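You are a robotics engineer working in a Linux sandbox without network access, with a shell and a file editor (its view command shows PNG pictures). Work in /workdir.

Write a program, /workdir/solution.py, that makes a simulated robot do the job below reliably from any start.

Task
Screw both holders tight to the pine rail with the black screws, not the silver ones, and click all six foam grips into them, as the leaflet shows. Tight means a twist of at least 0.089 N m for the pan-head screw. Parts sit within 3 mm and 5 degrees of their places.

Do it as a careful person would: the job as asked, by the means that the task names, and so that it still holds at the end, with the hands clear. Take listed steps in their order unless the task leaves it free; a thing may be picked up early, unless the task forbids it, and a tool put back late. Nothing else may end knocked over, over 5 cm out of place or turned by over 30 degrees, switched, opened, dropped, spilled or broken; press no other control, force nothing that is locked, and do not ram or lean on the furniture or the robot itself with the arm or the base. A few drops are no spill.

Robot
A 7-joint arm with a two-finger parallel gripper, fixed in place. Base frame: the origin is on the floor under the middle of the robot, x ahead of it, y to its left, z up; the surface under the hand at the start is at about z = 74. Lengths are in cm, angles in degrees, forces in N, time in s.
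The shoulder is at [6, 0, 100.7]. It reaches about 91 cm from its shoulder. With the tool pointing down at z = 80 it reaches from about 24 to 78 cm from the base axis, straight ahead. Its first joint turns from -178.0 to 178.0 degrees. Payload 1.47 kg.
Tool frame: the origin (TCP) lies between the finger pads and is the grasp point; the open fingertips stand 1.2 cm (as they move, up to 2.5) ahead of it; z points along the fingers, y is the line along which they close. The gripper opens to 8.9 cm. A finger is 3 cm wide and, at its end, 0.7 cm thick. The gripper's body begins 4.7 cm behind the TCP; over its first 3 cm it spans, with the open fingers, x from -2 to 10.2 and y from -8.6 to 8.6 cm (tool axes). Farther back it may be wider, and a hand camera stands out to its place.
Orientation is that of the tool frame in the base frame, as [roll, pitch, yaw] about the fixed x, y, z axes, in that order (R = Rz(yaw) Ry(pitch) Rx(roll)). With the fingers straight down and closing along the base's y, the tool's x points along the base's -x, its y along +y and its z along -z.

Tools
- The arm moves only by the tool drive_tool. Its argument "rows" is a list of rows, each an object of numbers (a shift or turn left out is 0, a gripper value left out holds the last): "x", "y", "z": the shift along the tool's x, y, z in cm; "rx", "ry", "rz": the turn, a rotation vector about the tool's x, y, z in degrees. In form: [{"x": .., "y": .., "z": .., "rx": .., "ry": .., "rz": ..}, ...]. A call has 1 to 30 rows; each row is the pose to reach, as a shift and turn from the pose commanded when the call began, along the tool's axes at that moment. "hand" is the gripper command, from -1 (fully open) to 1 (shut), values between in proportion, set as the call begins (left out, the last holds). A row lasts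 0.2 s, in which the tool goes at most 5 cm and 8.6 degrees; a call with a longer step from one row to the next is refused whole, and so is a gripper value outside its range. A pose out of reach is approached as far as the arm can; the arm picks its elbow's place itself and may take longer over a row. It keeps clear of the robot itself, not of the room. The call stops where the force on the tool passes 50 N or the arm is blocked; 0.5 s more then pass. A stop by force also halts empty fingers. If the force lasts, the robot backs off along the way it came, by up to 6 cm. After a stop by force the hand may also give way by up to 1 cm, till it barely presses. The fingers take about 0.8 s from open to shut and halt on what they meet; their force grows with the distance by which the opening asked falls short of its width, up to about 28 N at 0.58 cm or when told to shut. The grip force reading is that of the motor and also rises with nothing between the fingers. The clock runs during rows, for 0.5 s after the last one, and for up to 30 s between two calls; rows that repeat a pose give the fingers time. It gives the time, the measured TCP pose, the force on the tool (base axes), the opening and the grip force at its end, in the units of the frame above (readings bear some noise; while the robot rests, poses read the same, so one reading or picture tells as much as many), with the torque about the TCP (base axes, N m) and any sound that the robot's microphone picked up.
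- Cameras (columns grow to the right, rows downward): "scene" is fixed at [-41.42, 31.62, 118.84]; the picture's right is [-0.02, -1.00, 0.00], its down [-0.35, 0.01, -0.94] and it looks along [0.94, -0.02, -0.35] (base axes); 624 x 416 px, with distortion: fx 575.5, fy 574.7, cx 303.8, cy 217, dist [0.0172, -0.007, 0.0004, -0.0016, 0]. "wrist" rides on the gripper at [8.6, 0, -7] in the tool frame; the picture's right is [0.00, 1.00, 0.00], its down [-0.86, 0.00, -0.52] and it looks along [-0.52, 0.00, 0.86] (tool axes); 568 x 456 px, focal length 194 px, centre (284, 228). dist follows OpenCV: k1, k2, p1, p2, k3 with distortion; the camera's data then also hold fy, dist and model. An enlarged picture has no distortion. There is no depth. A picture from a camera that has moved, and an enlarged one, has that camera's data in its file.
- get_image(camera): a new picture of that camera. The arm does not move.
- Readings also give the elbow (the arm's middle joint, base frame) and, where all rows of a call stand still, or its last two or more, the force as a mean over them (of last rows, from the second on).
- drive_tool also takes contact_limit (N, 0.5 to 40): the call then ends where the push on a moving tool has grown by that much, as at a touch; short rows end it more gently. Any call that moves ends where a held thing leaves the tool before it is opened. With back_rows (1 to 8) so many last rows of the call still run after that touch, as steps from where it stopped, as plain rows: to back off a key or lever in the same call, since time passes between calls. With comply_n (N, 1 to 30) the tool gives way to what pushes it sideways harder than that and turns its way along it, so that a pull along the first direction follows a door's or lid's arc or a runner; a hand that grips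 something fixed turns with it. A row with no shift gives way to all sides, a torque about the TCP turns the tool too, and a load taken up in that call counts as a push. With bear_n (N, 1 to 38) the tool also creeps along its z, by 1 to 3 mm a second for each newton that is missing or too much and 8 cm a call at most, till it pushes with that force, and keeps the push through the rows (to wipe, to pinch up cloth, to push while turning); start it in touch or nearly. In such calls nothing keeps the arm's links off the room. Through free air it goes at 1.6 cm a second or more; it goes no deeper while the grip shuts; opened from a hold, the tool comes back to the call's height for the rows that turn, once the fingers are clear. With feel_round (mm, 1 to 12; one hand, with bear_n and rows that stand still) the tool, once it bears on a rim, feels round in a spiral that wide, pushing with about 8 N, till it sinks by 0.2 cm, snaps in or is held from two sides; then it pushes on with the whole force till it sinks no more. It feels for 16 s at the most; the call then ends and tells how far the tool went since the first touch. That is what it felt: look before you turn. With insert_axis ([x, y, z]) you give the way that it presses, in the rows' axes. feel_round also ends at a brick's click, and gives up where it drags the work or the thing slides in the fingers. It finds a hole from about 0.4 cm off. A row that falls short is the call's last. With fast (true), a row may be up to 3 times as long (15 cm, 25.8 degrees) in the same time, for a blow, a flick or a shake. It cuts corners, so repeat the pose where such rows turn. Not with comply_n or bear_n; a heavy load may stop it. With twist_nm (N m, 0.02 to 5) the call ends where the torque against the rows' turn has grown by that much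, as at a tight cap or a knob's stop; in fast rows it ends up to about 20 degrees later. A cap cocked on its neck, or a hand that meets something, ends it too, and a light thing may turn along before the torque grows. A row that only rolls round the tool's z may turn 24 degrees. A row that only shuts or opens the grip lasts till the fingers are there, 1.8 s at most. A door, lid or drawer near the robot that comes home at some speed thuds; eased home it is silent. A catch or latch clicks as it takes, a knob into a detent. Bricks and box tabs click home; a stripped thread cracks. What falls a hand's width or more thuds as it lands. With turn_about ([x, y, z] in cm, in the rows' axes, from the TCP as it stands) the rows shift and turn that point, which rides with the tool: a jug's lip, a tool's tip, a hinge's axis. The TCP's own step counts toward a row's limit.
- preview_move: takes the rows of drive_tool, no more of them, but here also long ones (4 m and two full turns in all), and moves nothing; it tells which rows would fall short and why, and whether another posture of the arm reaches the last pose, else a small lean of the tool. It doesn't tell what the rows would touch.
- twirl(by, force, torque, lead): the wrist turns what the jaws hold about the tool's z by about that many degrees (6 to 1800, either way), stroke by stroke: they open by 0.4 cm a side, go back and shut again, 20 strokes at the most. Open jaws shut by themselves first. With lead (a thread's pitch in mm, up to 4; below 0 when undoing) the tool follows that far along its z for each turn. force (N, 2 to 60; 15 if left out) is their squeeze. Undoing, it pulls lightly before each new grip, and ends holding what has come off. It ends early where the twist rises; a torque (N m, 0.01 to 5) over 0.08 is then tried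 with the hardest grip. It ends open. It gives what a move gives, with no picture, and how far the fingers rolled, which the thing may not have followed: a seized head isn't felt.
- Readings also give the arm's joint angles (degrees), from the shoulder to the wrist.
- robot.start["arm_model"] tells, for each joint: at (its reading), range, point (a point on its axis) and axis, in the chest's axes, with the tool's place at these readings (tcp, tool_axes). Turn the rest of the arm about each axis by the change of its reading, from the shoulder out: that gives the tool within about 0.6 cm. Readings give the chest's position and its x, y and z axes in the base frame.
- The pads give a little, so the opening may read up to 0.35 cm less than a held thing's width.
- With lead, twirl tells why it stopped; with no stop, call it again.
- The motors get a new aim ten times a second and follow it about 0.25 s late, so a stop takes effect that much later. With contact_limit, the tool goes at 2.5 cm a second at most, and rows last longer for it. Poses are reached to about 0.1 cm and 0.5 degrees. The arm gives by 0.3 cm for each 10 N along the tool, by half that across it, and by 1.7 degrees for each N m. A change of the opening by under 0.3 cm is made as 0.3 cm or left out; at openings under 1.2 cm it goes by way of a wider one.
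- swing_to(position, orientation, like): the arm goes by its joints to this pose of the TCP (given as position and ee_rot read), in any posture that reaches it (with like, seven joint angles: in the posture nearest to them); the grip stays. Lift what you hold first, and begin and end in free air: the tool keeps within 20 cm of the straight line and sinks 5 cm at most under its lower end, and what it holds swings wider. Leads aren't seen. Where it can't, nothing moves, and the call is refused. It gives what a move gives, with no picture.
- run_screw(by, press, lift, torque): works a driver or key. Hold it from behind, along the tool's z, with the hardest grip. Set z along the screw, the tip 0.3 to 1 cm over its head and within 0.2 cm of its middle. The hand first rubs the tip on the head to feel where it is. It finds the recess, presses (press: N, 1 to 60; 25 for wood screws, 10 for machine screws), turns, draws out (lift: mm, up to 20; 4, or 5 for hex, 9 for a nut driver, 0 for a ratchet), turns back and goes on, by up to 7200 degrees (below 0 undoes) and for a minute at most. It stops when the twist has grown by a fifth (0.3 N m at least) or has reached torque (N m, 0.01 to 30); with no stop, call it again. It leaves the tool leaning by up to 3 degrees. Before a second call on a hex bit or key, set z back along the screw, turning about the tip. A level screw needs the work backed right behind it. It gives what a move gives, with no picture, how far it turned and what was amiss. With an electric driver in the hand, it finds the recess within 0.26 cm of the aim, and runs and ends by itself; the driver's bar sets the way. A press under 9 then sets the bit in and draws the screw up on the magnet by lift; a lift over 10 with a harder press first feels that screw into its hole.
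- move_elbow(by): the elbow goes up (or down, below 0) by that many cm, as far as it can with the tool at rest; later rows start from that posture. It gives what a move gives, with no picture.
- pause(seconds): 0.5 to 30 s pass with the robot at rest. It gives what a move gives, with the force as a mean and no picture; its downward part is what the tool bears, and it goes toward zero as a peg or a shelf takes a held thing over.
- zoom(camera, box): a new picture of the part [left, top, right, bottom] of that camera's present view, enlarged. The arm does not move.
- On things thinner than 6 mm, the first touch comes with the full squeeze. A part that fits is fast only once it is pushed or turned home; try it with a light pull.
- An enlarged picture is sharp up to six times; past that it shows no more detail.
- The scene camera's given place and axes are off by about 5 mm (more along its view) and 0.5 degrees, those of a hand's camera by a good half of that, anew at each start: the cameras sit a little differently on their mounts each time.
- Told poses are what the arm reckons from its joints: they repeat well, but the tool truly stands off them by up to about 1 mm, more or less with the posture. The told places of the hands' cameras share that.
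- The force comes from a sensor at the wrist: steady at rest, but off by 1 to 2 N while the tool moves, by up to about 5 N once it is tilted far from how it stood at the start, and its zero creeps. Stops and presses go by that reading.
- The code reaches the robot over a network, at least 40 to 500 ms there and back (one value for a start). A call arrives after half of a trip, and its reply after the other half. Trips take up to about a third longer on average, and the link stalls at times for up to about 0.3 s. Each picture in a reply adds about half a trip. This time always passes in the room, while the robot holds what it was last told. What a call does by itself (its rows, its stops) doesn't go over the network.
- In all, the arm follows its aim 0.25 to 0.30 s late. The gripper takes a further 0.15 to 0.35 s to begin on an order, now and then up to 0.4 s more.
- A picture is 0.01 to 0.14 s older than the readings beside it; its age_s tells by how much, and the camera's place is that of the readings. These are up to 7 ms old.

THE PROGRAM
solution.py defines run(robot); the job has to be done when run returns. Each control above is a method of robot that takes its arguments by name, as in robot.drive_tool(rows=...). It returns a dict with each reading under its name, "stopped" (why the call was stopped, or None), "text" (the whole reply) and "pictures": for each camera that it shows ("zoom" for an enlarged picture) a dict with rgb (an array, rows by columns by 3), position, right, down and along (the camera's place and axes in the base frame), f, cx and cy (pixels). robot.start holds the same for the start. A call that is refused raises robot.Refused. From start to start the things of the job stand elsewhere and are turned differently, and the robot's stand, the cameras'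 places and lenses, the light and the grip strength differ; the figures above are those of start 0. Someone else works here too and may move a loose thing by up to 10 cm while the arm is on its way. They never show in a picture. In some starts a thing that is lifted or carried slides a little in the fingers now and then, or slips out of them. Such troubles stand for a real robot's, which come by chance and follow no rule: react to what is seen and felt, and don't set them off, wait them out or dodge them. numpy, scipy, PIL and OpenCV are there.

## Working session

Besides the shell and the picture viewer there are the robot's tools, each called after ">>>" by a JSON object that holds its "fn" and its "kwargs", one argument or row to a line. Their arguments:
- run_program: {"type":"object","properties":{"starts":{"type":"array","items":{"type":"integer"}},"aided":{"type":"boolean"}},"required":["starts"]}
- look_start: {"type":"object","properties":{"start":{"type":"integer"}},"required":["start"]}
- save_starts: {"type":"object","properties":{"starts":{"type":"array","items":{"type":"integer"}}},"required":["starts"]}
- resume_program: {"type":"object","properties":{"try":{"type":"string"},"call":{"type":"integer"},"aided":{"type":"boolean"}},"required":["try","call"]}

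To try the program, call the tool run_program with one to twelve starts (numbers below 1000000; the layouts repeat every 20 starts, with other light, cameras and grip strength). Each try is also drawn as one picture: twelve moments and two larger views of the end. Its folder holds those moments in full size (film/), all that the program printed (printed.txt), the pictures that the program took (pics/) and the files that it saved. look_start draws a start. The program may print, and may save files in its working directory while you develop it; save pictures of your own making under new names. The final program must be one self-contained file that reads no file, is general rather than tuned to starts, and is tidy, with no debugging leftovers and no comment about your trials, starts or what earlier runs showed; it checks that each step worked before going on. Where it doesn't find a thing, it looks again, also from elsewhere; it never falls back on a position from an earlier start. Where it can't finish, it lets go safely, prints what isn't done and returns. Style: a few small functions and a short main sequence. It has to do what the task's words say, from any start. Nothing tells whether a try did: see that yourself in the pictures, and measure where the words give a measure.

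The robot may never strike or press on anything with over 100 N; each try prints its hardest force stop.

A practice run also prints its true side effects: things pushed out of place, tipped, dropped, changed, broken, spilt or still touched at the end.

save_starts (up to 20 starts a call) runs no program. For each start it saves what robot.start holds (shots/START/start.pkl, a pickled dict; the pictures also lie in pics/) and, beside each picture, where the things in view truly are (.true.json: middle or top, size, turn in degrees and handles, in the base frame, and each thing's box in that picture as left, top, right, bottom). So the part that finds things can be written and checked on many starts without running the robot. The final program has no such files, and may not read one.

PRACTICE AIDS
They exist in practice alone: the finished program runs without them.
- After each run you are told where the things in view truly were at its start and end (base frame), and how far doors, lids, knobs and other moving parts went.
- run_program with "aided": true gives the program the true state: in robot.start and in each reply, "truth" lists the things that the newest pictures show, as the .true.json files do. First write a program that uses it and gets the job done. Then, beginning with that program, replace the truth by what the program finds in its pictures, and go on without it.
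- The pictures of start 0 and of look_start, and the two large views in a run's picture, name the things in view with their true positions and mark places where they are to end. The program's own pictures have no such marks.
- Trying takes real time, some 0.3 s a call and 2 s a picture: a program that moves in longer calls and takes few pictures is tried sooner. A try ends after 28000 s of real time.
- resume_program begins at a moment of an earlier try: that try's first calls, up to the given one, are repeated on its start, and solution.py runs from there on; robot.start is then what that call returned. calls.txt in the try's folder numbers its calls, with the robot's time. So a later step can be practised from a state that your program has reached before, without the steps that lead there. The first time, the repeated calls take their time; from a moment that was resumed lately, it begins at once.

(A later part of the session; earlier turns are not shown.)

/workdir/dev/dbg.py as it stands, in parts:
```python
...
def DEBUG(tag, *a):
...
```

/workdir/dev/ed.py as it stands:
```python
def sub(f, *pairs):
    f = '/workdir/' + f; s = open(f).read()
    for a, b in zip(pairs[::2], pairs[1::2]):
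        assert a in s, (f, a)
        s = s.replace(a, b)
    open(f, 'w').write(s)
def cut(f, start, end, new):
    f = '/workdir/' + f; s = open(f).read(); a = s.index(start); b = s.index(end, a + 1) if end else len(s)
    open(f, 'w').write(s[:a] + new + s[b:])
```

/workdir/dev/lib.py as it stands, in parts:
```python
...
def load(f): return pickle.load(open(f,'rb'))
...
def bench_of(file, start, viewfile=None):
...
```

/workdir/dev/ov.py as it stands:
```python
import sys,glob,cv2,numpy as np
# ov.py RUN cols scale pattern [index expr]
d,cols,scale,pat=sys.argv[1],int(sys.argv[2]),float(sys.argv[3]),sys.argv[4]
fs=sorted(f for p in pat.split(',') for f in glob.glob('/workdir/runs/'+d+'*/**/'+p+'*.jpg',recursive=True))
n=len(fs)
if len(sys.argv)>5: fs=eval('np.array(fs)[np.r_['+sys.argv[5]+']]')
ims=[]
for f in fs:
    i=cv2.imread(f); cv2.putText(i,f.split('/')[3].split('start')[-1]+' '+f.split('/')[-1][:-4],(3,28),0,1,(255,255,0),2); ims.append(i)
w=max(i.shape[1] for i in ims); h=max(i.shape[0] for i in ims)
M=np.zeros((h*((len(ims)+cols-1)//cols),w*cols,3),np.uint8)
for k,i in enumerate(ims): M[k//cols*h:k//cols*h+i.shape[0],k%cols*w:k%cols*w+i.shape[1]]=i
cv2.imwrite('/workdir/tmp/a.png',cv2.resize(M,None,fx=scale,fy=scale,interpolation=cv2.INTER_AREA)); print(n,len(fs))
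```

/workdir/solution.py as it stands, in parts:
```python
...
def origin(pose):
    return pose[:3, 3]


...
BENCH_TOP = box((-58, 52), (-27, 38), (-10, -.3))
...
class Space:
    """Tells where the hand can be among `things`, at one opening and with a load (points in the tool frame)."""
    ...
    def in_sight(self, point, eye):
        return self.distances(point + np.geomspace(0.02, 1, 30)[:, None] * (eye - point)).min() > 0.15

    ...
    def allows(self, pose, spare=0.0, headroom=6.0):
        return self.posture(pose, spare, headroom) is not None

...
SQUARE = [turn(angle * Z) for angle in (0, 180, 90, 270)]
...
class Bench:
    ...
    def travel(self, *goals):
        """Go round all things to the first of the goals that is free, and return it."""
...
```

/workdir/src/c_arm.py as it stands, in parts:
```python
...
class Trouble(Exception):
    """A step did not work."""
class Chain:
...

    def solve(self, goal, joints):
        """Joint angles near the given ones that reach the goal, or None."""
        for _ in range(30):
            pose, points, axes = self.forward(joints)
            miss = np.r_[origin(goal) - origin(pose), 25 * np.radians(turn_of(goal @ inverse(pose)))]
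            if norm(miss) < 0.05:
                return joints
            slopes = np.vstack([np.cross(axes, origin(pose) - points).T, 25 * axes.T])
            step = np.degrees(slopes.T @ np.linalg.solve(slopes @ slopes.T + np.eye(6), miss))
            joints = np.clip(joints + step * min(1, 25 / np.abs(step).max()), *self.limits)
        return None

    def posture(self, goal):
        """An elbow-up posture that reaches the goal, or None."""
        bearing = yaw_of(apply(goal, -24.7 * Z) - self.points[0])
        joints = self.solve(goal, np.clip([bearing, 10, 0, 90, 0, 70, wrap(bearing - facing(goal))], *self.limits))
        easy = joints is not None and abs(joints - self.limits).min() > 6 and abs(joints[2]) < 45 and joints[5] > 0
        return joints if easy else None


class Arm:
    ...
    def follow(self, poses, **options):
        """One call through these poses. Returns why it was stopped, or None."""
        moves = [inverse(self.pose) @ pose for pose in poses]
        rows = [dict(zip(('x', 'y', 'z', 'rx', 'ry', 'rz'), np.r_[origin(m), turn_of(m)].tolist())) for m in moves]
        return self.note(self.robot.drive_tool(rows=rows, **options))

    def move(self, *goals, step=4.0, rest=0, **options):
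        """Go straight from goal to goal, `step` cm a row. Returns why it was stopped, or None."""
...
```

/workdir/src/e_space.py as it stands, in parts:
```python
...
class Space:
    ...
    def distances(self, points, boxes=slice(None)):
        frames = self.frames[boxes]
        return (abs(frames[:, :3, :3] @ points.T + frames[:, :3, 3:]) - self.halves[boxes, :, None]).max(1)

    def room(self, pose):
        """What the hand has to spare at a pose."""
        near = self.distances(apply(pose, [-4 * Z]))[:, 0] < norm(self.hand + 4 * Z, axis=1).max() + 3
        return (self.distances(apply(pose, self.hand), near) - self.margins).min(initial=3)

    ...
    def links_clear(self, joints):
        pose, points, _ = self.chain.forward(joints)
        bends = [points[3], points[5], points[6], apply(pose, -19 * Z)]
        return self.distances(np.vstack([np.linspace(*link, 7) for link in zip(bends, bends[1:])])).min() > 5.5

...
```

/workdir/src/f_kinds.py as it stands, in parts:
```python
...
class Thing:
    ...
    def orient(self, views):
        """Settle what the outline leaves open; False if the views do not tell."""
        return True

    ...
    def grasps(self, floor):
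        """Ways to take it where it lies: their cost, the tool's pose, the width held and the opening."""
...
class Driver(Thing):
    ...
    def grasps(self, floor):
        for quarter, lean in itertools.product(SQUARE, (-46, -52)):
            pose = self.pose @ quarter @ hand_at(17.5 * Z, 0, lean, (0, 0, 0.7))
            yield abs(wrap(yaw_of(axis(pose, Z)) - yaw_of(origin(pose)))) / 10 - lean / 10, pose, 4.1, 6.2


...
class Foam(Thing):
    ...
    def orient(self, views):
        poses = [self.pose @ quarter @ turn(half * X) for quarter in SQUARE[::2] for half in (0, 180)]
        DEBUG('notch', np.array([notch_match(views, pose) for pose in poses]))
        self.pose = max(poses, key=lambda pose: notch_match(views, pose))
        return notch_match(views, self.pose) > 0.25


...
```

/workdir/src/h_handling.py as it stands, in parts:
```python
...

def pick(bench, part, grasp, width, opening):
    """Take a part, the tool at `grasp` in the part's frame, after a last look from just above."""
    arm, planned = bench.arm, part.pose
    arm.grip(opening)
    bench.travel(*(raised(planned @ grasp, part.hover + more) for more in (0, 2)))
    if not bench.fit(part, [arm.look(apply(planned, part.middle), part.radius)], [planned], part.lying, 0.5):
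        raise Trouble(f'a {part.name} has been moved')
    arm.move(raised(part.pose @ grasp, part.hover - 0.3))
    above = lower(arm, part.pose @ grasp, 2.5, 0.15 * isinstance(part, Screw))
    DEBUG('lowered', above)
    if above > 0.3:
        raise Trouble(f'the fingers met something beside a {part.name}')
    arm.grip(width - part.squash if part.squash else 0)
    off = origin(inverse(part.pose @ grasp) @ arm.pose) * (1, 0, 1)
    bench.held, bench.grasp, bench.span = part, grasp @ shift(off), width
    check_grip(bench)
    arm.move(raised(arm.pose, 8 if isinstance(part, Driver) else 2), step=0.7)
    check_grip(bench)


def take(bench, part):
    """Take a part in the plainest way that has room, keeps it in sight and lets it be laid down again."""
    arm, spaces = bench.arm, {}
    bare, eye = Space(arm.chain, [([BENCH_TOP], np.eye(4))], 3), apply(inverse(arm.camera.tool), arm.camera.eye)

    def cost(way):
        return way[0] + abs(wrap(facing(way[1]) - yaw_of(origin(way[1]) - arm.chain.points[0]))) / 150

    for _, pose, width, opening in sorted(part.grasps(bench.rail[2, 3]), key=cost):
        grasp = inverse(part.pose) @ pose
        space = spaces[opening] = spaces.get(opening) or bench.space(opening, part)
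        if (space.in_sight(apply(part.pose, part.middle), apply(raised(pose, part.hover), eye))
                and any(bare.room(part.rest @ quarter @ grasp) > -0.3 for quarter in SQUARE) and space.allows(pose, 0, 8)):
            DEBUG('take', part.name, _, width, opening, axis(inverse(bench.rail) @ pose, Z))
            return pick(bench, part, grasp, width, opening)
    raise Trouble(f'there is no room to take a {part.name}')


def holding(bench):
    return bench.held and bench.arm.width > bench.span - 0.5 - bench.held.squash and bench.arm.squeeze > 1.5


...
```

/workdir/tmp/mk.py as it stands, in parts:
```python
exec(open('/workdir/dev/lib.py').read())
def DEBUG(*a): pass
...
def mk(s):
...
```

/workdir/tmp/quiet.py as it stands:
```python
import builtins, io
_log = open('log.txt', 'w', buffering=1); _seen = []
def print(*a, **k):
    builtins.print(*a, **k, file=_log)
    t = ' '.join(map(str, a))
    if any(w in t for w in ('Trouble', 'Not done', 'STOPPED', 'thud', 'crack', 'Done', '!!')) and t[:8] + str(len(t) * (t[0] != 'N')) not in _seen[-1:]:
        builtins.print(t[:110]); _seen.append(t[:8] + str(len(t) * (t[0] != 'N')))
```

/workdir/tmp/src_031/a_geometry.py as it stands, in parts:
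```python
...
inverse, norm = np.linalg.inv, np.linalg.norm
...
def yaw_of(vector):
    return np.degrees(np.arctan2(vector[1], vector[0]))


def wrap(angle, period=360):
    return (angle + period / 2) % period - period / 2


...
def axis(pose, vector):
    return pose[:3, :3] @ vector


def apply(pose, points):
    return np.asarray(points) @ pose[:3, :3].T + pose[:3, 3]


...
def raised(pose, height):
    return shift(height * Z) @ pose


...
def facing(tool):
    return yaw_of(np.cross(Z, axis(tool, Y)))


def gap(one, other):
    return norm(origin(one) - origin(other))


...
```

```bash
cd /workdir && cat > tmp/k2.py <<'E'
__name__='x'
exec(open('/workdir/tmp/mk.py').read())
for s in range(20):
    b,T=mk(s); I=inverse(b.rail); ch=b.arm.chain
    p=[p for p in b.loose if type(p) is Driver][0]; out=[]
    for c,goal,w,o in sorted(p.grasps(74),key=lambda g:g[0])[:3]:
        bearing = yaw_of(apply(goal, -24.7 * Z) - ch.points[0])
        j = ch.solve(goal, np.clip([bearing, 10, 0, 90, 0, 70, wrap(bearing - facing(goal))], *ch.limits))
        out.append(None if j is None else j.round().astype(int))
    if any(j is None or abs(j-ch.limits).min()<8 for j in out[:1]): print(s,*out)
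b=bench_of('runs/031_start8/pose0847.pkl',8); P=load('runs/031_start8/pose0847.pkl')[2]; b.fitted=[]
I=inverse(b.rail); p=min(b.loose,key=lambda p:gap(p.pose,P)); p.pose=P; p.orient([])
print('screw',apply(I,apply(p.pose,p.middle)),round(yaw_of(axis(I@p.pose,Z))))
arm=b.arm; eye=apply(inverse(arm.camera.tool), arm.camera.eye); sp={}; res=[]
for c,pose,w,o in p.grasps(74):
    space=sp[o]=sp.get(o) or b.space(o,p)
    r=space.room(pose)
    if r>-.6:
        pt=apply(p.pose,p.middle); e=apply(raised(pose,p.hover),eye)
        j=arm.chain.posture(pose)
        D=space.distances(apply(pose,space.hand))-space.margins; bi,pi=np.unravel_index(D.argmin(),D.shape)
        res.append((round(r,2),round(c,1),w,round(o,1),round(facing(I@pose)),round(np.degrees(np.arcsin(axis(pose,X)[2]))),round(space.distances(pt+np.geomspace(.02,1,30)[:,None]*(e-pt)).min(),2),j is not None, j is not None and space.links_clear(j), str(space.halves[bi]), str(space.hand[pi])))
res.sort(reverse=True)
for r in res[:6]: print('  ',*r)
E
python tmp/k2.py
```

```text
4 [ 13  36   5  95   7   3 168] [ 10  37  10  99   8  -8 166] None
13 [ 10  47   1  76   3  10 175] [ 10  47   3  81   4   0 173] None
screw [27.38 -2.22  0.43] -102
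   0.07 4.7 2 4.3 -177 -15 -0.09 True True [3.6  6.5  0.85] [1.4  2.88 0.48]
   0.03 5.6 2 3.5 -177 -15 -0.09 True True [3.6  6.5  0.85] [1.5  2.08 0.48]
   -0.08 3.7 2 2.7 168 -15 -0.06 True True [3.6  6.5  0.85] [ 1.4  -1.7   0.62]
   -0.1 2.8 2 3.6 168 -15 -0.06 True True [3.6  6.5  0.85] [ 1.5  -2.5   1.37]
   -0.17 5.5 2 4.3 3 30 1.02 True True [3.6  6.5  0.85] [-1.4  -2.17  0.48]
   -0.22 6.4 2 3.5 3 30 1.02 True True [3.6  6.5  0.85] [-1.4  -2.42  0.58]
```

```bash
cd /workdir && python - <<'E'
import sys; sys.path.insert(0,'/workdir/dev')
from ed import *
sub('src/c_arm.py', '''    def solve(self, goal, joints):
        """Joint angles near the given ones that reach the goal, or None."""
        for _ in range(30):
''', '''    def solve(self, goal, joints, margin=0):
        """Joint angles near the given ones that reach the goal and keep a margin from their limits, or None."""
        for _ in range(30):
            joints = np.clip(joints, self.limits[0] + margin, self.limits[1] - margin)
''', "joints = np.clip(joints + step * min(1, 25 / np.abs(step).max()), *self.limits)", "joints = joints + step * min(1, 25 / np.abs(step).max())",
"""self.solve(goal, np.clip([bearing, 10, 0, 90, 0, 70, wrap(bearing - facing(goal))], *self.limits))
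        easy = joints is not None and abs(joints - self.limits).min() > 6 and abs(joints[2]) < 45 and joints[5] > 0
        return joints if easy else None""", """self.solve(goal, [bearing, 10, 0, 90, 0, 70, wrap(bearing - facing(goal))], 6)
        return joints if joints is not None and abs(joints[2]) < 45 and joints[5] > 0 else None""")
sub('src/h_handling.py', '''def pick(bench, part, grasp, width, opening):''', '''def hovers(arm, space, part, pose):
    """Poses above a grasp from which nothing hides the part."""
    eye = apply(pose @ inverse(arm.camera.tool), arm.camera.eye)
    heights = part.hover + np.array([0, 2, 5, 9])
    return [raised(pose, height) for height in heights if space.in_sight(apply(part.pose, part.middle), eye + height * Z)]


def pick(bench, part, grasp, width, opening):''',
"    bench.travel(*(raised(planned @ grasp, part.hover + more) for more in (0, 2)))", "    bench.travel(*hovers(arm, bench.space(opening, part), part, planned @ grasp))",
"    arm.move(raised(part.pose @ grasp, part.hover - 0.3))", "    arm.move(raised(part.pose @ grasp, part.hover - 0.3), step=1.5)")
cut('src/h_handling.py', "def take(", "def holding(", '''def take(bench, part):
    """Take a part in the plainest way that has room, keeps it in sight and lets it be laid down again."""
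    arm, spaces = bench.arm, {}
    bare = Space(arm.chain, [([BENCH_TOP], np.eye(4))], 3)

    def cost(way):
        return way[0] + abs(wrap(facing(way[1]) - yaw_of(origin(way[1]) - arm.chain.points[0]))) / 150

    for spare, (_, pose, width, opening) in itertools.product((0, -0.2), sorted(part.grasps(bench.rail[2, 3]), key=cost)):
        grasp = inverse(part.pose) @ pose
        space = spaces[opening] = spaces.get(opening) or bench.space(opening, part)
        if (space.allows(pose, spare, 8) and hovers(arm, space, part, pose)
                and any(bare.room(part.rest @ quarter @ grasp) > -0.3 for quarter in SQUARE)):
            DEBUG('take', part.name, _, spare, width, opening, axis(inverse(bench.rail) @ pose, Z))
            return pick(bench, part, grasp, width, opening)
    raise Trouble(f'there is no room to take a {part.name}')


''')
E
cat src/*.py dev/dbg.py tmp/quiet.py > solution.py; python tmp/mk.py | grep -E "NONE|s'"
```

```text
8 [0.5] [('scre', 13, -8, '0.6', '1.2'), ('scre', 28, -2, '1.4', 'NONE')]
9 [0.5] [('foam', -41, 15, '0.9'), ('foam', -34, 14, '1.7'), ('scre', 15, 7, '1.6', 'NONE'), ('scre', 48, -11, '-0.3')]
11 [0.5] [('scre', 11, -7, '3.5', 'NONE')]
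```

>>> {"fn": "run_program", "kwargs": {
  "starts": [8,10,11,12,13,14],
  "aided": true
}}

```text
start 8: the program ran to its end; ended at 1536 s after 1052 calls; force stops 0; side effects: none; picture: runs/046_start8/film.png
truly, at the start (base frame, cm): three-slot holder middle [41.2, 12.7, 77.0], turned 91.0 degrees; three-slot holder middle [43.6, -21.0, 77.0], turned -96.0 degrees; foam grip middle [56.5, 29.7, 75.3], turned 43.0 degrees; foam grip middle [47.0, 39.9, 75.3], turned -109.0 degrees; foam grip middle [55.4, 36.4, 75.3], turned -12.0 degrees; foam grip middle [64.8, 38.7, 75.3], turned -175.0 degrees; foam grip middle [68.2, 29.0, 75.3], turned -33.0 degrees; foam grip middle [66.7, -6.1, 75.3], turned 9.0 degrees; boxed screw middle [38.0, 27.8, 74.7], turned 40.0 degrees; boxed screw middle [37.8, 31.6, 74.7], turned -147.0 degrees; screw carton middle [39.0, 29.7, 74.8], turned -86.0 degrees; boxed screw middle [40.7, 27.8, 74.7], turned 168.0 degrees; boxed screw middle [40.2, 31.7, 74.7], turned -133.0 degrees
truly, at the end (base frame, cm): three-slot holder middle [57.0, 4.2, 80.5], turned 90.0 degrees; three-slot holder middle [57.0, -18.8, 80.5], turned -90.0 degrees; foam grip middle [56.5, 29.7, 75.3], turned 43.0 degrees; foam grip middle [47.0, 39.9, 75.3], turned -109.0 degrees; foam grip middle [55.4, 36.4, 75.3], turned -12.0 degrees; foam grip middle [64.8, 38.7, 75.3], turned -175.0 degrees; foam grip middle [68.2, 29.0, 75.3], turned -33.0 degrees; foam grip middle [66.7, -6.1, 75.3], turned 9.0 degrees; pan-head screw middle [57.0, -5.2, 77.4], turned -95.0 degrees; pan-head screw middle [57.0, 13.4, 77.4], turned 66.0 degrees; pan-head screw middle [57.2, -8.1, 78.3], turned 18.0 degrees; rack top rail middle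 [57.0, -7.4, 75.9], turned -90.0 degrees; electric cross screwdriver middle [57.1, -42.0, 89.9], turned -66.0 degrees; way bar (green end pushed in: it drives in; red: o middle [56.6, -42.3, 84.9], slid to 0.5 (shut -0.5, open 0.5); screw block middle [42.0, -40.8, 75.1], turned -90.0 degrees; electric cross screwdriver shaft middle [57.0, -42.2, 79.5], turned to -4657.4 degrees (shut 0.0, open 360.0)
truly, parts that move: way bar (green end pushed in: it drives in; red: o slides from -5 (shut) to 5 (open) mm: 5 at the start, 5 to 5 on the way, 5 at the end; electric cross screwdriver shaft turns from 0 (shut) to 360 (open) degrees: 0 at the start, -4657.4 to 0 on the way, -4657.4 at the end
Trouble: the fingers met something beside a screw.
Trouble: the screw is not in the fingers.
Trouble: a screw is not where it was seen.
Trouble: a screw has been moved.
Trouble: a screw is not tight.
Trouble: the screwdriver does not sink into its place.
Not done: drive screw 1 -9.3

start 10: the program ran to its end; ended at 1757 s after 944 calls; force stops 0; side effects: none; picture: runs/046_start10/film.png
truly, at the start (base frame, cm): three-slot holder middle [24.1, 33.4, 77.0], turned -168.0 degrees; three-slot holder middle [39.5, 12.7, 77.0], turned -46.0 degrees; foam grip middle [50.4, 45.4, 75.3], turned 53.0 degrees; foam grip middle [30.7, 61.2, 75.3], turned 134.0 degrees; foam grip middle [23.3, 68.3, 75.3], turned -46.0 degrees; foam grip middle [23.7, 53.1, 75.3], turned 138.0 degrees; foam grip middle [37.9, 63.4, 75.3], turned -58.0 degrees; foam grip middle [41.8, 21.2, 75.3], turned -23.0 degrees; pan-head screw middle [70.2, -3.3, 74.3], turned 125.0 degrees; pan-head screw middle [49.9, 16.7, 74.3], turned -31.0 degrees; pan-head screw middle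 [54.3, 6.4, 74.3], turned -23.0 degrees; rack top rail middle [52.5, 28.1, 75.9], turned -45.0 degrees; leaflet middle [74.6, 41.6, 87.3], turned -43.0 degrees; electric cross screwdriver middle [80.4, 8.3, 89.9], turned -28.0 degrees; way bar (green end pushed in: it drives in; red: o middle [80.2, 7.9, 84.8], slid to 0.5 (shut -0.5, open 0.5); electric cross screwdriver shaft middle [80.4, 8.4, 79.5], turned to 0.0 degrees (shut 0.0, open 360.0)
truly, at the end (base frame, cm): three-slot holder middle [44.3, 36.3, 80.5], turned 135.0 degrees; three-slot holder middle [60.7, 20.0, 80.5], turned -45.0 degrees; foam grip middle [50.4, 45.4, 75.3], turned 53.0 degrees; foam grip middle [30.7, 61.2, 75.3], turned 134.0 degrees; foam grip middle [23.3, 68.3, 75.3], turned -46.0 degrees; foam grip middle [23.7, 53.1, 75.3], turned 138.0 degrees; foam grip middle [37.9, 63.4, 75.3], turned -58.0 degrees; foam grip middle [41.8, 21.2, 75.3], turned -23.0 degrees; pan-head screw middle [65.7, 10.6, 78.1], turned -74.0 degrees; pan-head screw middle [54.1, 26.6, 77.4], turned 116.0 degrees; pan-head screw middle [50.9, 29.7, 77.4], turned -124.0 degrees; rack top rail middle [52.5, 28.1, 75.9], turned -45.0 degrees; electric cross screwdriver middle [79.8, 8.1, 89.9], turned -29.0 degrees; way bar (green end pushed in: it drives in; red: o middle [79.5, 7.7, 84.8], slid to 0.5 (shut -0.5, open 0.5); leaflet middle [74.6, 41.6, 87.3], turned -43.0 degrees; screw block middle [65.6, -6.2, 75.1], turned -45.0 degrees
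truly, parts that move: way bar (green end pushed in: it drives in; red: o slides from -5 (shut) to 5 (open) mm: 5 at the start, 5 to 5 on the way, 5 at the end; electric cross screwdriver shaft turns from 0 (shut) to 360 (open) degrees: 0 at the start, -9541.6 to 0 on the way, -9541.6 at the end
Trouble: a holder has been moved.
Trouble: a screw is not tight.
Trouble: the screwdriver does not sink into its place.
Trouble: a screw is not tight.
Not done: drive screw 1 9.3

start 11: the program ran to its end; ended at 1440 s after 906 calls; force stops 0; side effects: none; picture: runs/046_start11/film.png
truly, at the start (base frame, cm): three-slot holder middle [40.9, 25.6, 77.0], turned -42.0 degrees; three-slot holder middle [55.7, 7.4, 77.0], turned 6.0 degrees; foam grip middle [37.7, 60.2, 75.3], turned -104.0 degrees; foam grip middle [42.3, 53.2, 75.3], turned -104.0 degrees; foam grip middle [37.4, 43.4, 75.3], turned -120.0 degrees; foam grip middle [40.2, 33.2, 75.3], turned -133.0 degrees; foam grip middle [40.4, 15.8, 75.3], turned 116.0 degrees; foam grip middle [68.1, 34.2, 75.3], turned 105.0 degrees; pan-head screw middle [60.8, -5.7, 74.3], turned 150.0 degrees; pan-head screw middle [70.5, -14.2, 74.3], turned -16.0 degrees; pan-head screw middle [64.9, -9.3, 74.3], turned -159.0 degrees; pan-head screw middle [65.9, 12.1, 74.7], turned -107.0 degrees; boxed screw middle [24.9, 35.9, 74.7], turned 85.0 degrees; boxed screw middle [26.8, 37.8, 74.7], turned -147.0 degrees; boxed screw middle [23.7, 40.2, 74.7], turned -88.0 degrees; boxed screw middle [22.0, 38.5, 74.7], turned -102.0 degrees
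truly, at the end (base frame, cm): three-slot holder middle [55.1, 32.6, 80.5], turned -45.0 degrees; three-slot holder middle [71.4, 16.3, 80.5], turned -45.0 degrees; foam grip middle [37.7, 60.2, 75.3], turned -104.0 degrees; foam grip middle [42.3, 53.2, 75.3], turned -104.0 degrees; foam grip middle [37.4, 43.4, 75.3], turned -120.0 degrees; foam grip middle [40.2, 33.2, 75.3], turned -133.0 degrees; foam grip middle [40.4, 15.8, 75.3], turned 116.0 degrees; foam grip middle [68.1, 34.2, 75.3], turned 105.0 degrees; pan-head screw middle [61.7, 26.0, 78.5], turned -27.0 degrees; pan-head screw middle [70.5, -14.2, 74.3], turned -16.0 degrees; pan-head screw middle [53.4, 14.5, 74.3], turned 15.0 degrees; pan-head screw middle [48.5, 39.2, 78.5], turned 146.0 degrees; rack top rail middle [63.2, 24.5, 75.9], turned -45.0 degrees; leaflet middle [76.8, 47.9, 87.3], turned -39.0 degrees; screw block middle [76.2, -9.8, 75.1], turned -45.0 degrees; boxed screw middle [26.8, 37.8, 74.7], turned -147.0 degrees
truly, parts that move: way bar (green end pushed in: it drives in; red: o slides from -5 (shut) to 5 (open) mm: 5 at the start, 5 to 5 on the way, 5 at the end; electric cross screwdriver shaft turns from 0 (shut) to 360 (open) degrees: 0 at the start, 0 to 0 on the way, 0 at the end
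    113 STOPPED stopped in row 3: the held thing left the tool; the commanded pose is now the measured one
Trouble: stopped in row 3: the held thing left the tool; the commanded pose is now the measured one.
    363 STOPPED stopped in row 22: the held thing left the tool; the commanded pose is now the measured one
Trouble: stopped in row 22: the held thing left the tool; the commanded pose is now the measured one.
Trouble: the screw does not sink into its place.
    775 STOPPED stopped in row 15: the held thing left the tool; the commanded pose is now the measured one
Trouble: stopped in row 15: the held thing left the tool; the commanded pose is now the measured one.
Trouble: the screw does not sink into its place.
Not done: start screw 1 -9.3

start 12: the program ran to its end; ended at 1122 s after 887 calls; force stops 0; side effects: hr screw1 is still touched; picture: runs/046_start12/film.png
truly, at the start (base frame, cm): three-slot holder middle [33.5, 29.8, 77.0], turned 64.0 degrees; three-slot holder middle [43.5, 20.1, 77.0], turned -147.0 degrees; foam grip middle [17.5, 65.0, 75.3], turned -100.0 degrees; foam grip middle [18.6, 37.7, 75.3], turned -66.0 degrees; foam grip middle [27.5, 46.1, 75.3], turned -49.0 degrees; foam grip middle [45.1, 57.0, 75.3], turned 72.0 degrees; foam grip middle [16.6, 45.7, 75.3], turned -115.0 degrees; foam grip middle [20.3, 78.7, 75.3], turned -137.0 degrees; pan-head screw middle [50.0, 14.5, 74.3], turned -53.0 degrees; pan-head screw middle [57.6, -2.7, 74.3], turned -117.0 degrees; rack top rail middle [49.0, 38.7, 75.9], turned -45.0 degrees; electric cross screwdriver middle [73.9, 13.0, 89.9], turned -56.0 degrees; way bar (green end pushed in: it drives in; red: o middle [73.5, 12.7, 84.8], slid to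 0.5 (shut -0.5, open 0.5); electric cross screwdriver shaft middle [74.0, 13.0, 79.5], turned to 0.0 degrees (shut 0.0, open 360.0); screw block middle [62.1, 4.4, 75.1], turned -45.0 degrees; leaflet middle [71.4, 56.0, 87.3], turned -53.0 degrees
truly, at the end (base frame, cm): three-slot holder middle [41.0, 46.8, 80.5], turned 135.0 degrees; three-slot holder middle [57.2, 30.6, 80.5], turned 135.0 degrees; foam grip middle [17.5, 65.0, 75.3], turned -100.0 degrees; foam grip middle [18.6, 37.7, 75.3], turned -66.0 degrees; foam grip middle [27.5, 46.1, 75.3], turned -49.0 degrees; foam grip middle [45.1, 57.0, 75.3], turned 72.0 degrees; foam grip middle [16.6, 45.7, 75.3], turned -115.0 degrees; foam grip middle [20.3, 78.7, 75.3], turned -137.0 degrees; pan-head screw middle [42.3, 30.9, 97.7], turned -128.0 degrees; pan-head screw middle [34.4, 53.4, 78.5], turned 120.0 degrees; pan-head screw middle [50.7, 37.1, 78.5], turned 147.0 degrees; pan-head screw middle [47.5, 40.2, 78.5], turned -63.0 degrees; rack top rail middle [49.1, 38.7, 75.9], turned -45.0 degrees; electric cross screwdriver middle [73.9, 13.0, 89.9], turned -56.0 degrees; way bar (green end pushed in: it drives in; red: o middle [73.5, 12.7, 84.8], slid to 0.5 (shut -0.5, open 0.5); screw block middle [62.1, 4.4, 75.1], turned -45.0 degrees
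truly, parts that move: way bar (green end pushed in: it drives in; red: o slides from -5 (shut) to 5 (open) mm: 5 at the start, 5 to 5 on the way, 5 at the end; electric cross screwdriver shaft turns from 0 (shut) to 360 (open) degrees: 0 at the start, 0 to 0 on the way, 0 at the end
Trouble: the screw does not sink into its place.
Trouble: the screw is not in the fingers.
Trouble: a screw is not where it was seen.
Not done: start screw 1 9.3

start 13: the program ran to its end; ended at 734 s after 558 calls; force stops 0; side effects: none; picture: runs/046_start13/film.png
truly, at the start (base frame, cm): three-slot holder middle [26.0, 39.5, 77.0], turned 177.0 degrees; three-slot holder middle [41.1, 19.5, 77.0], turned 101.0 degrees; foam grip middle [9.6, 56.8, 75.3], turned 31.0 degrees; foam grip middle [33.7, 57.4, 75.3], turned -130.0 degrees; foam grip middle [29.4, 61.0, 75.3], turned -49.0 degrees; foam grip middle [37.5, 63.9, 75.3], turned 177.0 degrees; foam grip middle [54.7, 46.4, 75.3], turned -59.0 degrees; foam grip middle [26.3, 71.8, 75.3], turned -48.0 degrees; pan-head screw middle [54.3, 12.2, 74.3], turned 115.0 degrees; boxed screw middle [14.3, 46.5, 74.7], turned 85.0 degrees; boxed screw middle [16.2, 48.4, 74.7], turned -147.0 degrees; screw carton middle [13.6, 48.6, 74.8], turned -41.0 degrees; boxed screw middle [11.4, 49.1, 74.7], turned -102.0 degrees; boxed screw middle [13.1, 50.8, 74.7], turned -88.0 degrees; rack top rail middle [52.5, 35.1, 75.9], turned -45.0 degrees
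truly, at the end (base frame, cm): three-slot holder middle [44.5, 43.3, 80.5], turned 135.0 degrees; three-slot holder middle [60.7, 27.1, 80.5], turned 135.0 degrees; foam grip middle [9.6, 56.8, 75.3], turned 31.0 degrees; foam grip middle [33.7, 57.4, 75.3], turned -130.0 degrees; foam grip middle [29.4, 61.0, 75.3], turned -49.0 degrees; foam grip middle [37.5, 63.9, 75.3], turned 177.0 degrees; foam grip middle [54.7, 46.4, 75.3], turned -59.0 degrees; foam grip middle [26.3, 71.8, 75.3], turned -48.0 degrees; pan-head screw middle [37.9, 49.9, 78.5], turned 154.0 degrees; pan-head screw middle [51.7, 34.7, 78.2], turned 87.0 degrees; pan-head screw middle [67.4, -13.3, 74.3], turned -88.0 degrees; pan-head screw middle [51.0, 36.8, 78.5], turned 156.0 degrees; rack top rail middle [52.6, 35.2, 75.9], turned -45.0 degrees; leaflet middle [73.0, 52.1, 87.3], turned -56.0 degrees; screw block middle [65.6, 0.8, 75.1], turned -45.0 degrees; boxed screw middle [16.2, 48.4, 74.7], turned -147.0 degrees
truly, parts that move: way bar (green end pushed in: it drives in; red: o slides from -5 (shut) to 5 (open) mm: 5 at the start, 5 to 5 on the way, 5 at the end; electric cross screwdriver shaft turns from 0 (shut) to 360 (open) degrees: 0 at the start, 0 to 0 on the way, 0 at the end
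    246 heard: thud
    246 STOPPED stopped in row 10: the held thing left the tool; the commanded pose is now the measured one
Trouble: stopped in row 10: the held thing left the tool; the commanded pose is now the measured one.
    355 STOPPED stopped in row 1: the held thing left the tool; the commanded pose is now the measured one
Trouble: the screw is not in the fingers.
Trouble: a screw is not where it was seen.
Not done: start screw 1 -9.3

start 14: the program ran to its end; ended at 1131 s after 905 calls; force stops 0; side effects: none; picture: runs/046_start14/film.png
truly, at the start (base frame, cm): three-slot holder middle [32.9, 24.7, 77.0], turned 112.0 degrees; three-slot holder middle [49.8, 7.4, 77.0], turned -52.0 degrees; foam grip middle [30.1, 44.6, 75.3], turned 104.0 degrees; foam grip middle [24.5, 60.6, 75.3], turned -23.0 degrees; foam grip middle [28.5, 52.9, 75.3], turned -117.0 degrees; foam grip middle [56.4, 51.6, 75.3], turned 129.0 degrees; foam grip middle [21.4, 55.7, 75.3], turned -37.0 degrees; foam grip middle [38.7, 53.1, 75.3], turned 86.0 degrees; pan-head screw middle [49.3, -0.1, 74.3], turned -171.0 degrees; pan-head screw middle [56.2, -10.1, 74.3], turned 178.0 degrees; boxed screw middle [19.7, 37.8, 74.7], turned -147.0 degrees; boxed screw middle [17.8, 35.9, 74.7], turned 85.0 degrees; boxed screw middle [16.6, 40.2, 74.7], turned -88.0 degrees; screw carton middle [17.2, 38.0, 74.8], turned -41.0 degrees; boxed screw middle [15.0, 38.5, 74.7], turned -102.0 degrees; rack top rail middle [56.1, 24.5, 75.9], turned -45.0 degrees
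truly, at the end (base frame, cm): three-slot holder middle [48.1, 32.6, 80.5], turned 135.0 degrees; three-slot holder middle [64.3, 16.4, 80.5], turned -45.0 degrees; foam grip middle [30.1, 44.6, 75.3], turned 104.0 degrees; foam grip middle [24.5, 60.6, 75.3], turned -23.0 degrees; foam grip middle [28.5, 52.9, 75.3], turned -117.0 degrees; foam grip middle [56.4, 51.6, 75.3], turned 129.0 degrees; foam grip middle [21.4, 55.7, 75.3], turned -37.0 degrees; foam grip middle [38.7, 53.1, 75.3], turned 86.0 degrees; pan-head screw middle [41.4, 39.2, 78.5], turned 145.0 degrees; pan-head screw middle [56.2, -10.1, 74.3], turned 178.0 degrees; pan-head screw middle [46.3, 14.6, 74.3], turned -169.0 degrees; pan-head screw middle [78.0, -12.0, 74.3], turned 41.0 degrees; rack top rail middle [56.2, 24.5, 75.9], turned -45.0 degrees; screw block middle [69.2, -9.8, 75.1], turned -45.0 degrees; leaflet middle [80.6, 39.1, 87.3], turned -44.0 degrees; boxed screw middle [19.7, 37.8, 74.7], turned -147.0 degrees
truly, parts that move: way bar (green end pushed in: it drives in; red: o slides from -5 (shut) to 5 (open) mm: 5 at the start, 5 to 5 on the way, 5 at the end; electric cross screwdriver shaft turns from 0 (shut) to 360 (open) degrees: 0 at the start, 0 to 0 on the way, 0 at the end
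Trouble: the screw does not sink into its place.
Trouble: the screw is not in the fingers.
    788 heard: thud
    788 STOPPED stopped in row 13: the held thing left the tool; the commanded pose is now the measured one
Trouble: stopped in row 13: the held thing left the tool; the commanded pose is now the measured one.
Trouble: the screw does not sink into its place.
Not done: start screw 0 9.3
```

```bash
cd /workdir && for s in 8 10 11 12 13 14; do echo "== $s"; grep -E "seated|hole0" runs/046_start$s/log.txt | tr -d '\n' | tr -s ' '; echo; awk '/seat_holder 1/{f=1} f' runs/046_start$s/log.txt | grep -E "holder 1 |head0|  home" | awk '/home/{n=$2; l=$0; next} {if(l!="")print l; l=""; print}' | tr -s ' ' | cut -c1-100 | head -13; done
```

```text
== 8
 hole0278 [-0.02 0. ] 0.99 seated [ 0.02 0.02 -0.03 -0.04] [-0.03 0.05 -0.01] hole0311 [ 0.02 -0.02] 0.97 seated [ 0.01 -0. -0.01 -0.02] [ 0.06 0.03 -0. ]
STAGE seat_holder 1 call 321 time 436.8 cpu 14
 fit 340 holder 1 0.94 [0.32 0.06 0. ] [-0. -0. 0.] err [ 0.23 0.13 -0.01] tilt 0
 home 11 [-0.21 -0.02] -0.06
 head0391 [0. 0.3] 0.53
 fit 436 holder 1 0.69 [-0.45 0.12 -0. ] [-0. -0. 0.] err [-0.21 0.14 -0.01] tilt 0
 home 7 [-0.21 0.08] 0.05
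 head0464 [-0.06 -0.02] 0.33
 fit 586 holder 1 0.74 [0.07 0.24 0. ] [ 0. 0. -0.] err [ 0.18 0.2 -0. ] tilt 0
 home 1 [-0.05 -0.05] 0.23
 head0597 [0.24 0.2 ] 0.07
 fit 641 holder 1 0.97 [-0.34 0. -0. ] [ 0. 0. -0.] err [-0.26 0.2 -0. ] tilt 0
 home 7 [-0.2 -0.01] -0.04
 head0672 [0.1 0.1] 0.24
== 10
 hole0094 [ 0.02 -0.02] 0.98 seated [0.06 0.04 0.06 0.03] [-0.03 0.01 0.05] hole0168 [0. 0.04] 0.97 seated [ 0.12 0.07 0.03 -0.02] [0.06 0.02 0.05]
STAGE seat_holder 1 call 181 time 268.6 cpu 9
 fit 223 holder 1 0.92 [0.31 0.05 0. ] [-0. -0. 0.] err [0.27 0. 0.01] tilt 0
 home 9 [-0.19 -0.08] -0.05
 head0265 [-0.24 0.16] 0.53
 fit 289 holder 1 0.65 [-0.42 0.03 0. ] [-0. -0. 0.] err [-0.22 0.1 0.01] tilt 0
 home 0 [-0.04 -0.03] 0.08
 head0296 [ 0.08 -0.04] 0.35
 fit 338 holder 1 0.97 [0.06 0.16 0. ] [ 0. 0. -0.] err [0.08 0.18 0.01] tilt 0
 home 0 [-0.04 -0.06] 0.1
 head0345 [-0.18 0.04] 0.51
 fit 391 holder 1 0.53 [-0.3 0.07 -0. ] [-0. -0. 0.] err [-0.29 0.18 0.01] tilt 0
 home 15 [-0.19 0.11] -0.17
 head0450 [ 0.1 -0.14] 0.11
== 11
 hole0172 [0.04 0.02] 0.99 seated [ 0.03 0.02 -0.01 -0.02] [-0.01 0.01 0.01] hole0205 [0.02 0.02] 0.99 seated [-0.08 -0.05 -0.12 -0.08] [ 0.06 0.02 -0.08]
STAGE seat_holder 1 call 232 time 365.5 cpu 9
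 fit 251 holder 1 0.89 [0.34 0.12 0. ] [ 0. 0. -0.] err [ 0.33 0.1 -0.01] tilt 0
 home 14 [-0.27 -0.04] -0.03
 head0314 [-0.18 0.12] 0.52
 fit 334 holder 1 0.76 [-0.06 -0.11 -0. ] [ 0. 0. -0.] err [ 0.2 -0.07 -0.01] tilt 0
 home 1 [0.18 0.02] -0.16
 head0345 [-0.24 0.26] 0.14
 fit 440 holder 1 0.95 [ 0.4 0.23 -0. ] [ 0. -0. -0.] err [ 0.27 0.19 -0.1 ] tilt 0
 home 15 [ 0.14 -0.2 ] 0.63
 fit 554 holder 1 0.94 [-0.02 0.09 -0. ] [-0. 0. 0.] err [ 0.25 0.28 -0.1 ] tilt 0
 home 15 [ 0.13 -0.17] 0.63
 fit 665 holder 1 0.8 [ 0.06 0.02 -0. ] [-0. 0. 0.] err [ 0.32 0.31 -0.1 ] tilt 0
 home 15 [ 0.15 -0.26] 0.66
== 12
 hole0101 [ 0.02 -0.02] 0.99 seated [-0.02 -0.05 0.05 0.01] [ 0.02 0.02 -0. ] hole0135 [ 0.02 -0.02] 0.96 seated [-0.01 0.01 -0.06 -0.04] [ 0.02 0.04 -0.02]
STAGE seat_holder 1 call 161 time 196.5 cpu 6
 fit 201 holder 1 0.97 [0.38 0.16 0. ] [-0. 0. -0.] err [0.45 0.12 0.01] tilt 0
 home 15 [ 0.12 -0.15] 0.55
 fit 331 holder 1 0.98 [-0.01 0.02 0. ] [ 0. -0. 0.] err [0.44 0.14 0.01] tilt 0
 home 15 [ 0.16 -0.24] 0.52
 fit 461 holder 1 0.96 [0.03 0.01 0. ] [ 0. -0. 0.] err [0.47 0.15 0.01] tilt 0
 home 14 [-0.32 -0.12] 0.03
 head0520 [-0.26 0.1 ] 0.48
 fit 562 holder 1 0.75 [-0.14 -0.17 -0. ] [-0. 0. -0.] err [ 0.19 -0.02 0.01] tilt 0
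 home 0 [ 0.02 -0.03] -0.03
 head0569 [-0.22 0. ] 0.15
 fit 615 holder 1 0.69 [0.28 0.18 0. ] [ 0. -0. -0.] err [ 0.25 0.2 -0.02] tilt 0
 home 9 [-0.17 -0.08] 0.16
== 13
 hole0100 [0.04 0. ] 0.98 seated [ 0.01 0.01 -0.03 -0.03] [ 0. 0.04 -0.01] hole0136 [ 0. -0.02] 0.99 seated [-0.08 -0.07 0.03 0.04] [ 0.1 0.07 -0.02]
STAGE seat_holder 1 call 156 time 202.5 cpu 6
 fit 178 holder 1 0.94 [0.25 0.12 0. ] [ 0. -0. -0.] err [ 0.27 0.14 -0.17] tilt 0
 home 6 [-0.2 0.05] -0.03
 head0209 [-0.04 0.14] 0.32
 fit 304 holder 1 0.53 [-0.38 -0.02 -0. ] [-0. 0. 0.] err [-0.18 0.05 -0.17] tilt 0
 home 0 [-0.09 0.07] 0.2
 head0311 [-0.04 -0.14] 0.25
 fit 353 holder 1 0.99 [ 0.18 0.35 -0. ] [-0. -0. -0.] err [ 0.3 0.36 -0.17] tilt 0
== 14
 hole0118 [0.02 0. ] 0.99 seated [ 0. -0.02 -0.06 -0.09] [-0.03 0.03 -0.04] hole0151 [ 0.04 -0.02] 0.98 seated [ 0.01 -0.02 -0.01 -0.05] [ 0.08 0.02 -0.02]
STAGE seat_holder 1 call 197 time 249.9 cpu 7
 fit 237 holder 1 1.0 [0.36 0.15 0. ] [ 0. 0. -0.] err [ 0.37 0.2 -0.07] tilt 0
 home 15 [ 0.12 -0.24] 0.52
 fit 369 holder 1 0.99 [-0. -0.04 -0. ] [-0. -0. 0.] err [ 0.3 0.08 -0.07] tilt 0
 home 9 [-0.22 -0.1 ] 0.03
 head0411 [-0.16 0.02] 0.54
 fit 435 holder 1 0.71 [-0.55 0.13 -0. ] [-0. -0. 0.] err [-0.32 0.28 -0.07] tilt 0
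 home 15 [-0.15 0.02] 0.66
 fit 549 holder 1 0.89 [-0.02 0.07 0. ] [-0. -0. 0.] err [-0.34 0.35 -0.07] tilt 0
 home 15 [-0.25 0.08] 0.63
 fit 671 holder 1 0.9 [-0.02 0.02 0. ] [-0. -0. 0.] err [-0.36 0.37 -0.07] tilt 0
 home 15 [-0.2 0.06] 0.52
 fit 845 holder 1 0.89 [-0.01 -0.01 -0. ] [-0. -0. 0.] err [-0.37 0.36 -0.07] tilt 0
```

```bash
cd /workdir && python dev/ov.py 046_start14 3 0.85 fit0237,fit0435,fit0197_1
```

```text
3 3
```

View /workdir/tmp/a.png

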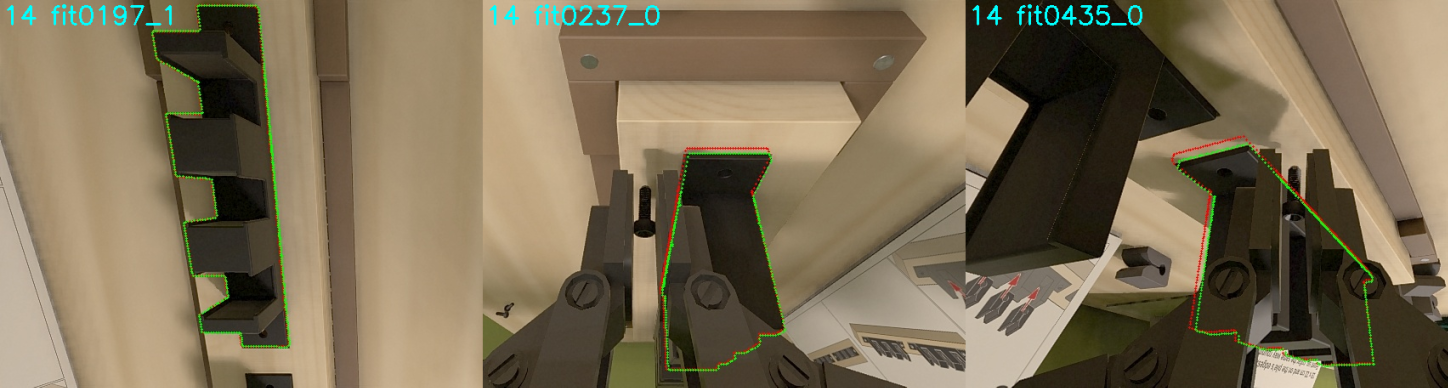

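```bash
cd /workdir && for s in 11 13 14; do echo "== $s"; grep -B4 -A3 "STOPPED" runs/046_start$s/log.txt | grep -v Trouble | sed 's/leafle.*holder/holder/; s/foam g .*; screw/screw/' | tr -s ' ' | cut -c1-110; done; for p in "11 113" "11 363" "11 775" "13 246" "13 355" "14 788"; do set -- $p; sed -n $(($2-4)),$2p runs/046_start$1/calls.txt | tr '\n' ';' | sed 's/drive_tool//g'; echo; done;  sed -n 626,632p runs/031_start0/calls.txt | tr '\n' ';' | sed 's/drive_tool//g'
```

```text
== 11
 fit 104 holder 2 0.96 [-0.06 0.24 0.01] [-0. 0. 1.] err [-0.01 -0.01 -0.01] tilt 0
 take holder -1.6 0 3.4 5.0 [ 0. -0. -1.]
 fit 107 holder 1 0.86 [-0.02 -0.03 -0. ] [ 0. 0. -0.] err [-0.03 -0.04 -0.01] tilt 0
 lowered 0.01
 113 STOPPED stopped in row 3: the held thing left the tool; the commanded pose is now the measured one
survey 154 holder -14,-14 7,-17; screw 20,-24 33,-23 20,-14 26,-23;
 fit 159 holder 2 0.96 [-0.18 0.04 0.01] [-0. 0. -1.] err [-0.01 -0.02 -0.02] tilt 0
--
 fit 353 screw 2 0.84 [-0.04 0.09 0.01] [-6. 0. 13.] err [0.01 0.05 0.06] tilt 81
 take screw -1.6 0 0.9 2.5 [ 0. -0. -1.]
 fit 357 screw 1 0.76 [-0. 0. 0.] [ 0. -0. -0.] err [0.01 0.06 0.06] tilt 81
 lowered -0.12
 363 STOPPED stopped in row 22: the held thing left the tool; the commanded pose is now the measured one
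survey 399 holder ; screw 33,-23 14,-18;
 fit 404 screw 2 0.87 [-0.26 -0.02 -1.27] [177. -10. -29.] err [-0.05 0.02 0.08] tilt 81
--
survey 758 holder ; screw 1,-14 33,-23;
 fit 764 screw 2 0.82 [-0.26 -0. -1.28] [177. 17. -27.] err [-0.03 -0.01 0.09] tilt 81
 fit 768 screw 1 0.91 [ 0. -0.01 0.02] [ 0. -0. -0.] err [-0.06 0. 0.09] tilt 81
 lowered 0.01
 775 STOPPED stopped in row 15: the held thing left the tool; the commanded pose is now the measured one
survey 808 holder ; screw 33,-23 5,-13;
 fit 814 screw 2 0.84 [-0.27 -0.05 -1.23] [-176. 10. 28.] err [-0. -0.06 0.1 ] tilt 81
== 13
 fit 235 screw 2 0.7 [0.07 0.04 0.03] [-0. 1. 1.] err [-0.01 0.09 -0.11] tilt 81
 fit 239 screw 1 0.85 [-0.01 0.02 -0.08] [-0. 0. 0.] err [ 0.07 0.06 -0.11] tilt 81
 lowered 0.16
 246 heard: thud
 246 STOPPED stopped in row 10: the held thing left the tool; the commanded pose is now the measured one
survey 280 holder ; screw 45,-24 -3,-12 40,-22;
 fit 290 screw 2 0.61 [-0.08 -0.14 -0.12] [ 4. -1. 2.] err [-0.02 0.09 -0.07] tilt 81
--
 fit 342 screw 1 0.71 [-0.05 0.11 -0.13] [-2. 0. 1.] err [ 0.04 0.04 -0.15] tilt 81
 lowered 0.04
 fit 352 screw H 0.74 [0. 0. 0.08] [-0. 0. -0.] err [ 0.01 0.08 -0.07] tilt 12
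 fit 353 holder 1 0.99 [ 0.18 0.35 -0. ] [-0. -0. -0.] err [ 0.3 0.36 -0.17] tilt 0
 355 STOPPED stopped in row 1: the held thing left the tool; the commanded pose is now the measured one
survey 396 holder ; screw 45,-24 -18,5;
 fit 403 screw 2 0.26 [-0.23 0.07 -1.05] [-166. 2. 25.] err [ 2.63 5.34 -4.22] tilt 0
== 14
 fit 782 screw 1 0.86 [-0. 0.01 -0.01] [-0. -0. 0.] err [-0.02 0.03 0.03] tilt 81
 lowered 0.08
 788 heard: thud
 788 STOPPED stopped in row 13: the held thing left the tool; the commanded pose is now the measured one
survey 827 holder ; screw 42,-10 25,-25 5,-18;
 fit 832 screw 2 0.87 [-0.05 0.07 0.04] [ -5. -1. -10.] err [ 0.03 0. -0.03] tilt 81
109 173.0 s ;110 175.3 s ;111 177.8 s ;112 179.3 s ;113 180.7 s ;
359 560.4 s ;360 563.1 s ;361 565.4 s ;362 566.9 s ;363 572.1 s ;
771 1216.5 s ;772 1219.0 s ;773 1220.5 s ;774 1222.0 s ;775 1225.8 s ;
242 334.6 s ;243 336.9 s ;244 338.1 s ;245 339.4 s ;246 342.0 s ;
351 494.8 s ;352 494.9 s zoom;353 495.1 s zoom;354 496.6 s ;355 497.2 s ;
784 978.4 s ;785 980.8 s ;786 982.9 s ;787 984.1 s ;788 987.1 s ;
626 950.4 s ;627 950.5 s zoom;628 951.4 s ;629 953.4 s ;630 955.2 s ;631 958.0 s ;632 959.5 s ;
```

```bash
cd /workdir && awk '/start_screw 1 9.3/{f=1} f' runs/046_start10/log.txt | tr -s ' ' | cut -c1-100 | grep -v survey | head -84 | awk 'NR<=17 || NR>46'
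```

```text
STAGE start_screw 1 9.3 call 450 time 715.4 cpu 12
 fit 455 screwd 2 0.7 [0.01 0.17 0.01] [-0. 0. -2.] err [-0.07 0.01 -0.03] tilt 0
 take screwdriver 8.02 0 4.1 6.2 [ 0.69 0.21 -0.7 ]
 fit 459 screwd 1 0.82 [-0. -0.01 -0. ] [-0. -0. 0.] err [-0.08 0.01 -0.03] tilt 0
 lowered 0.09
 fit 467 screwd H 0.74 [-0.01 0.01 -0.04] [-0. 0. -0.] err [-0.05 0.03 -0.08] tilt 0
 tip0468 [-0.04 -0.04] 0.7
 fit 470 holder 1 0.78 [ 0.05 -0.02 -0. ] [ 0. 0. -0.] err [-0.03 0.08 0.01] tilt 0
 head0471 [ 0. -0.04] 0.55
 touch 0.09 [-0. 0.07 0.09]
 480 heard: click
 press 5 -1.29 9.62 [-0.14 -0.24 0.4 ]
 draw [-0.01 0.2 -1.28] [ 1.33 -0.94 9.61] 0.44
 draw [-0.04 0.12 -1.26] [1.29 0.98 3.28] 0.03
 draw [-0.04 0.14 -1. ] [ 0.15 0.48 -2.19] 0.01
 draw [-0.05 0.17 -1.02] [ 0.05 0.02 -0.01] 0.02
 draw [-0.06 0.17 -0.68] [ 0.11 -0.03 -0.07] 0.02
 draw [-0.05 0.03 -0.4 ] [ 0.06 -0.05 0.24] -0.01
 draw [-0.05 0.09 -0.11] [0.02 0.09 0.11] -0.02
STAGE drive_screw 1 -9.3 call 535 time 910.8 cpu 13
 fit 539 screwd H 0.74 [-0.01 0.01 -0.02] [0. 0. 0.] err [-0.08 0.07 -0.16] tilt 0
 tip0540 [-0.08 -0.1 ] 0.63
 fit 542 holder 1 0.64 [-0.14 0.06 0. ] [-0. -0. 0.] err [-0.08 0.09 0.01] tilt 0
 head0543 [0.24 0.28] 0.07
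 touch -0.31 [ 0.06 -0. -0.31]
 press 6 -2.5 6.23 [-0.21 -0.03 -0.03]
 draw [ 0.09 -0.38 -2.51] [0.07 0.26 6.33] -0.02
 draw [ 0.14 -0.28 -2.13] [ 0.12 -0.56 -1.45] 0.0
 draw [ 0.1 -0.29 -1.83] [ 0.05 0.11 -0.06] -0.02
 draw [ 0.09 -0.27 -1.64] [ 0. 0.09 -0.11] -0.01
 draw [ 0.07 -0.25 -1.3 ] [ 0.04 -0.05 -0.05] 0.0
 draw [ 0.11 -0.3 -0.91] [ 0.01 0.06 -0.03] 0.01
 draw [ 0.11 -0.28 -0.62] [ 0.04 0.09 -0.09] -0.02
 draw [ 0.04 -0.32 -0.36] [-0.03 0.09 -0.1 ] -0.0
Trouble: a screw is not tight.
 home 0 [-0.05 -0.12] 5.42
 home 1 [-0.06 -0.15] 5.01
 home 2 [0.33 0.06] 5.58
 home 3 [-0.46 0.13] 6.01
 home 4 [ 0.16 -0.27] 5.03
 home 5 [-0.01 0.57] 6.01
 home 6 [-0.44 -0.55] 6.02
 home 7 [ 0.45 -0.07] 5.37
 home 8 [-0.54 0.54] 6.02
 home 9 [ 0.01 -0.69] 6.01
 home 10 [0.39 0.8 ] 6.01
 home 11 [-0.78 -0.13] 6.03
 home 12 [ 0.7 -0.55] 5.5
 home 13 [-0.33 0.91] 6.0
 home 14 [-0.27 -0.77] 6.02
 home 15 [0.86 0.34] 6.02
Trouble: the screwdriver does not sink into its place.
 home 0 [-0.09 0.13] 6.02
 home 1 [-0.1 -0.24] 6.04
 home 2 [0.36 0.31] 6.02
```

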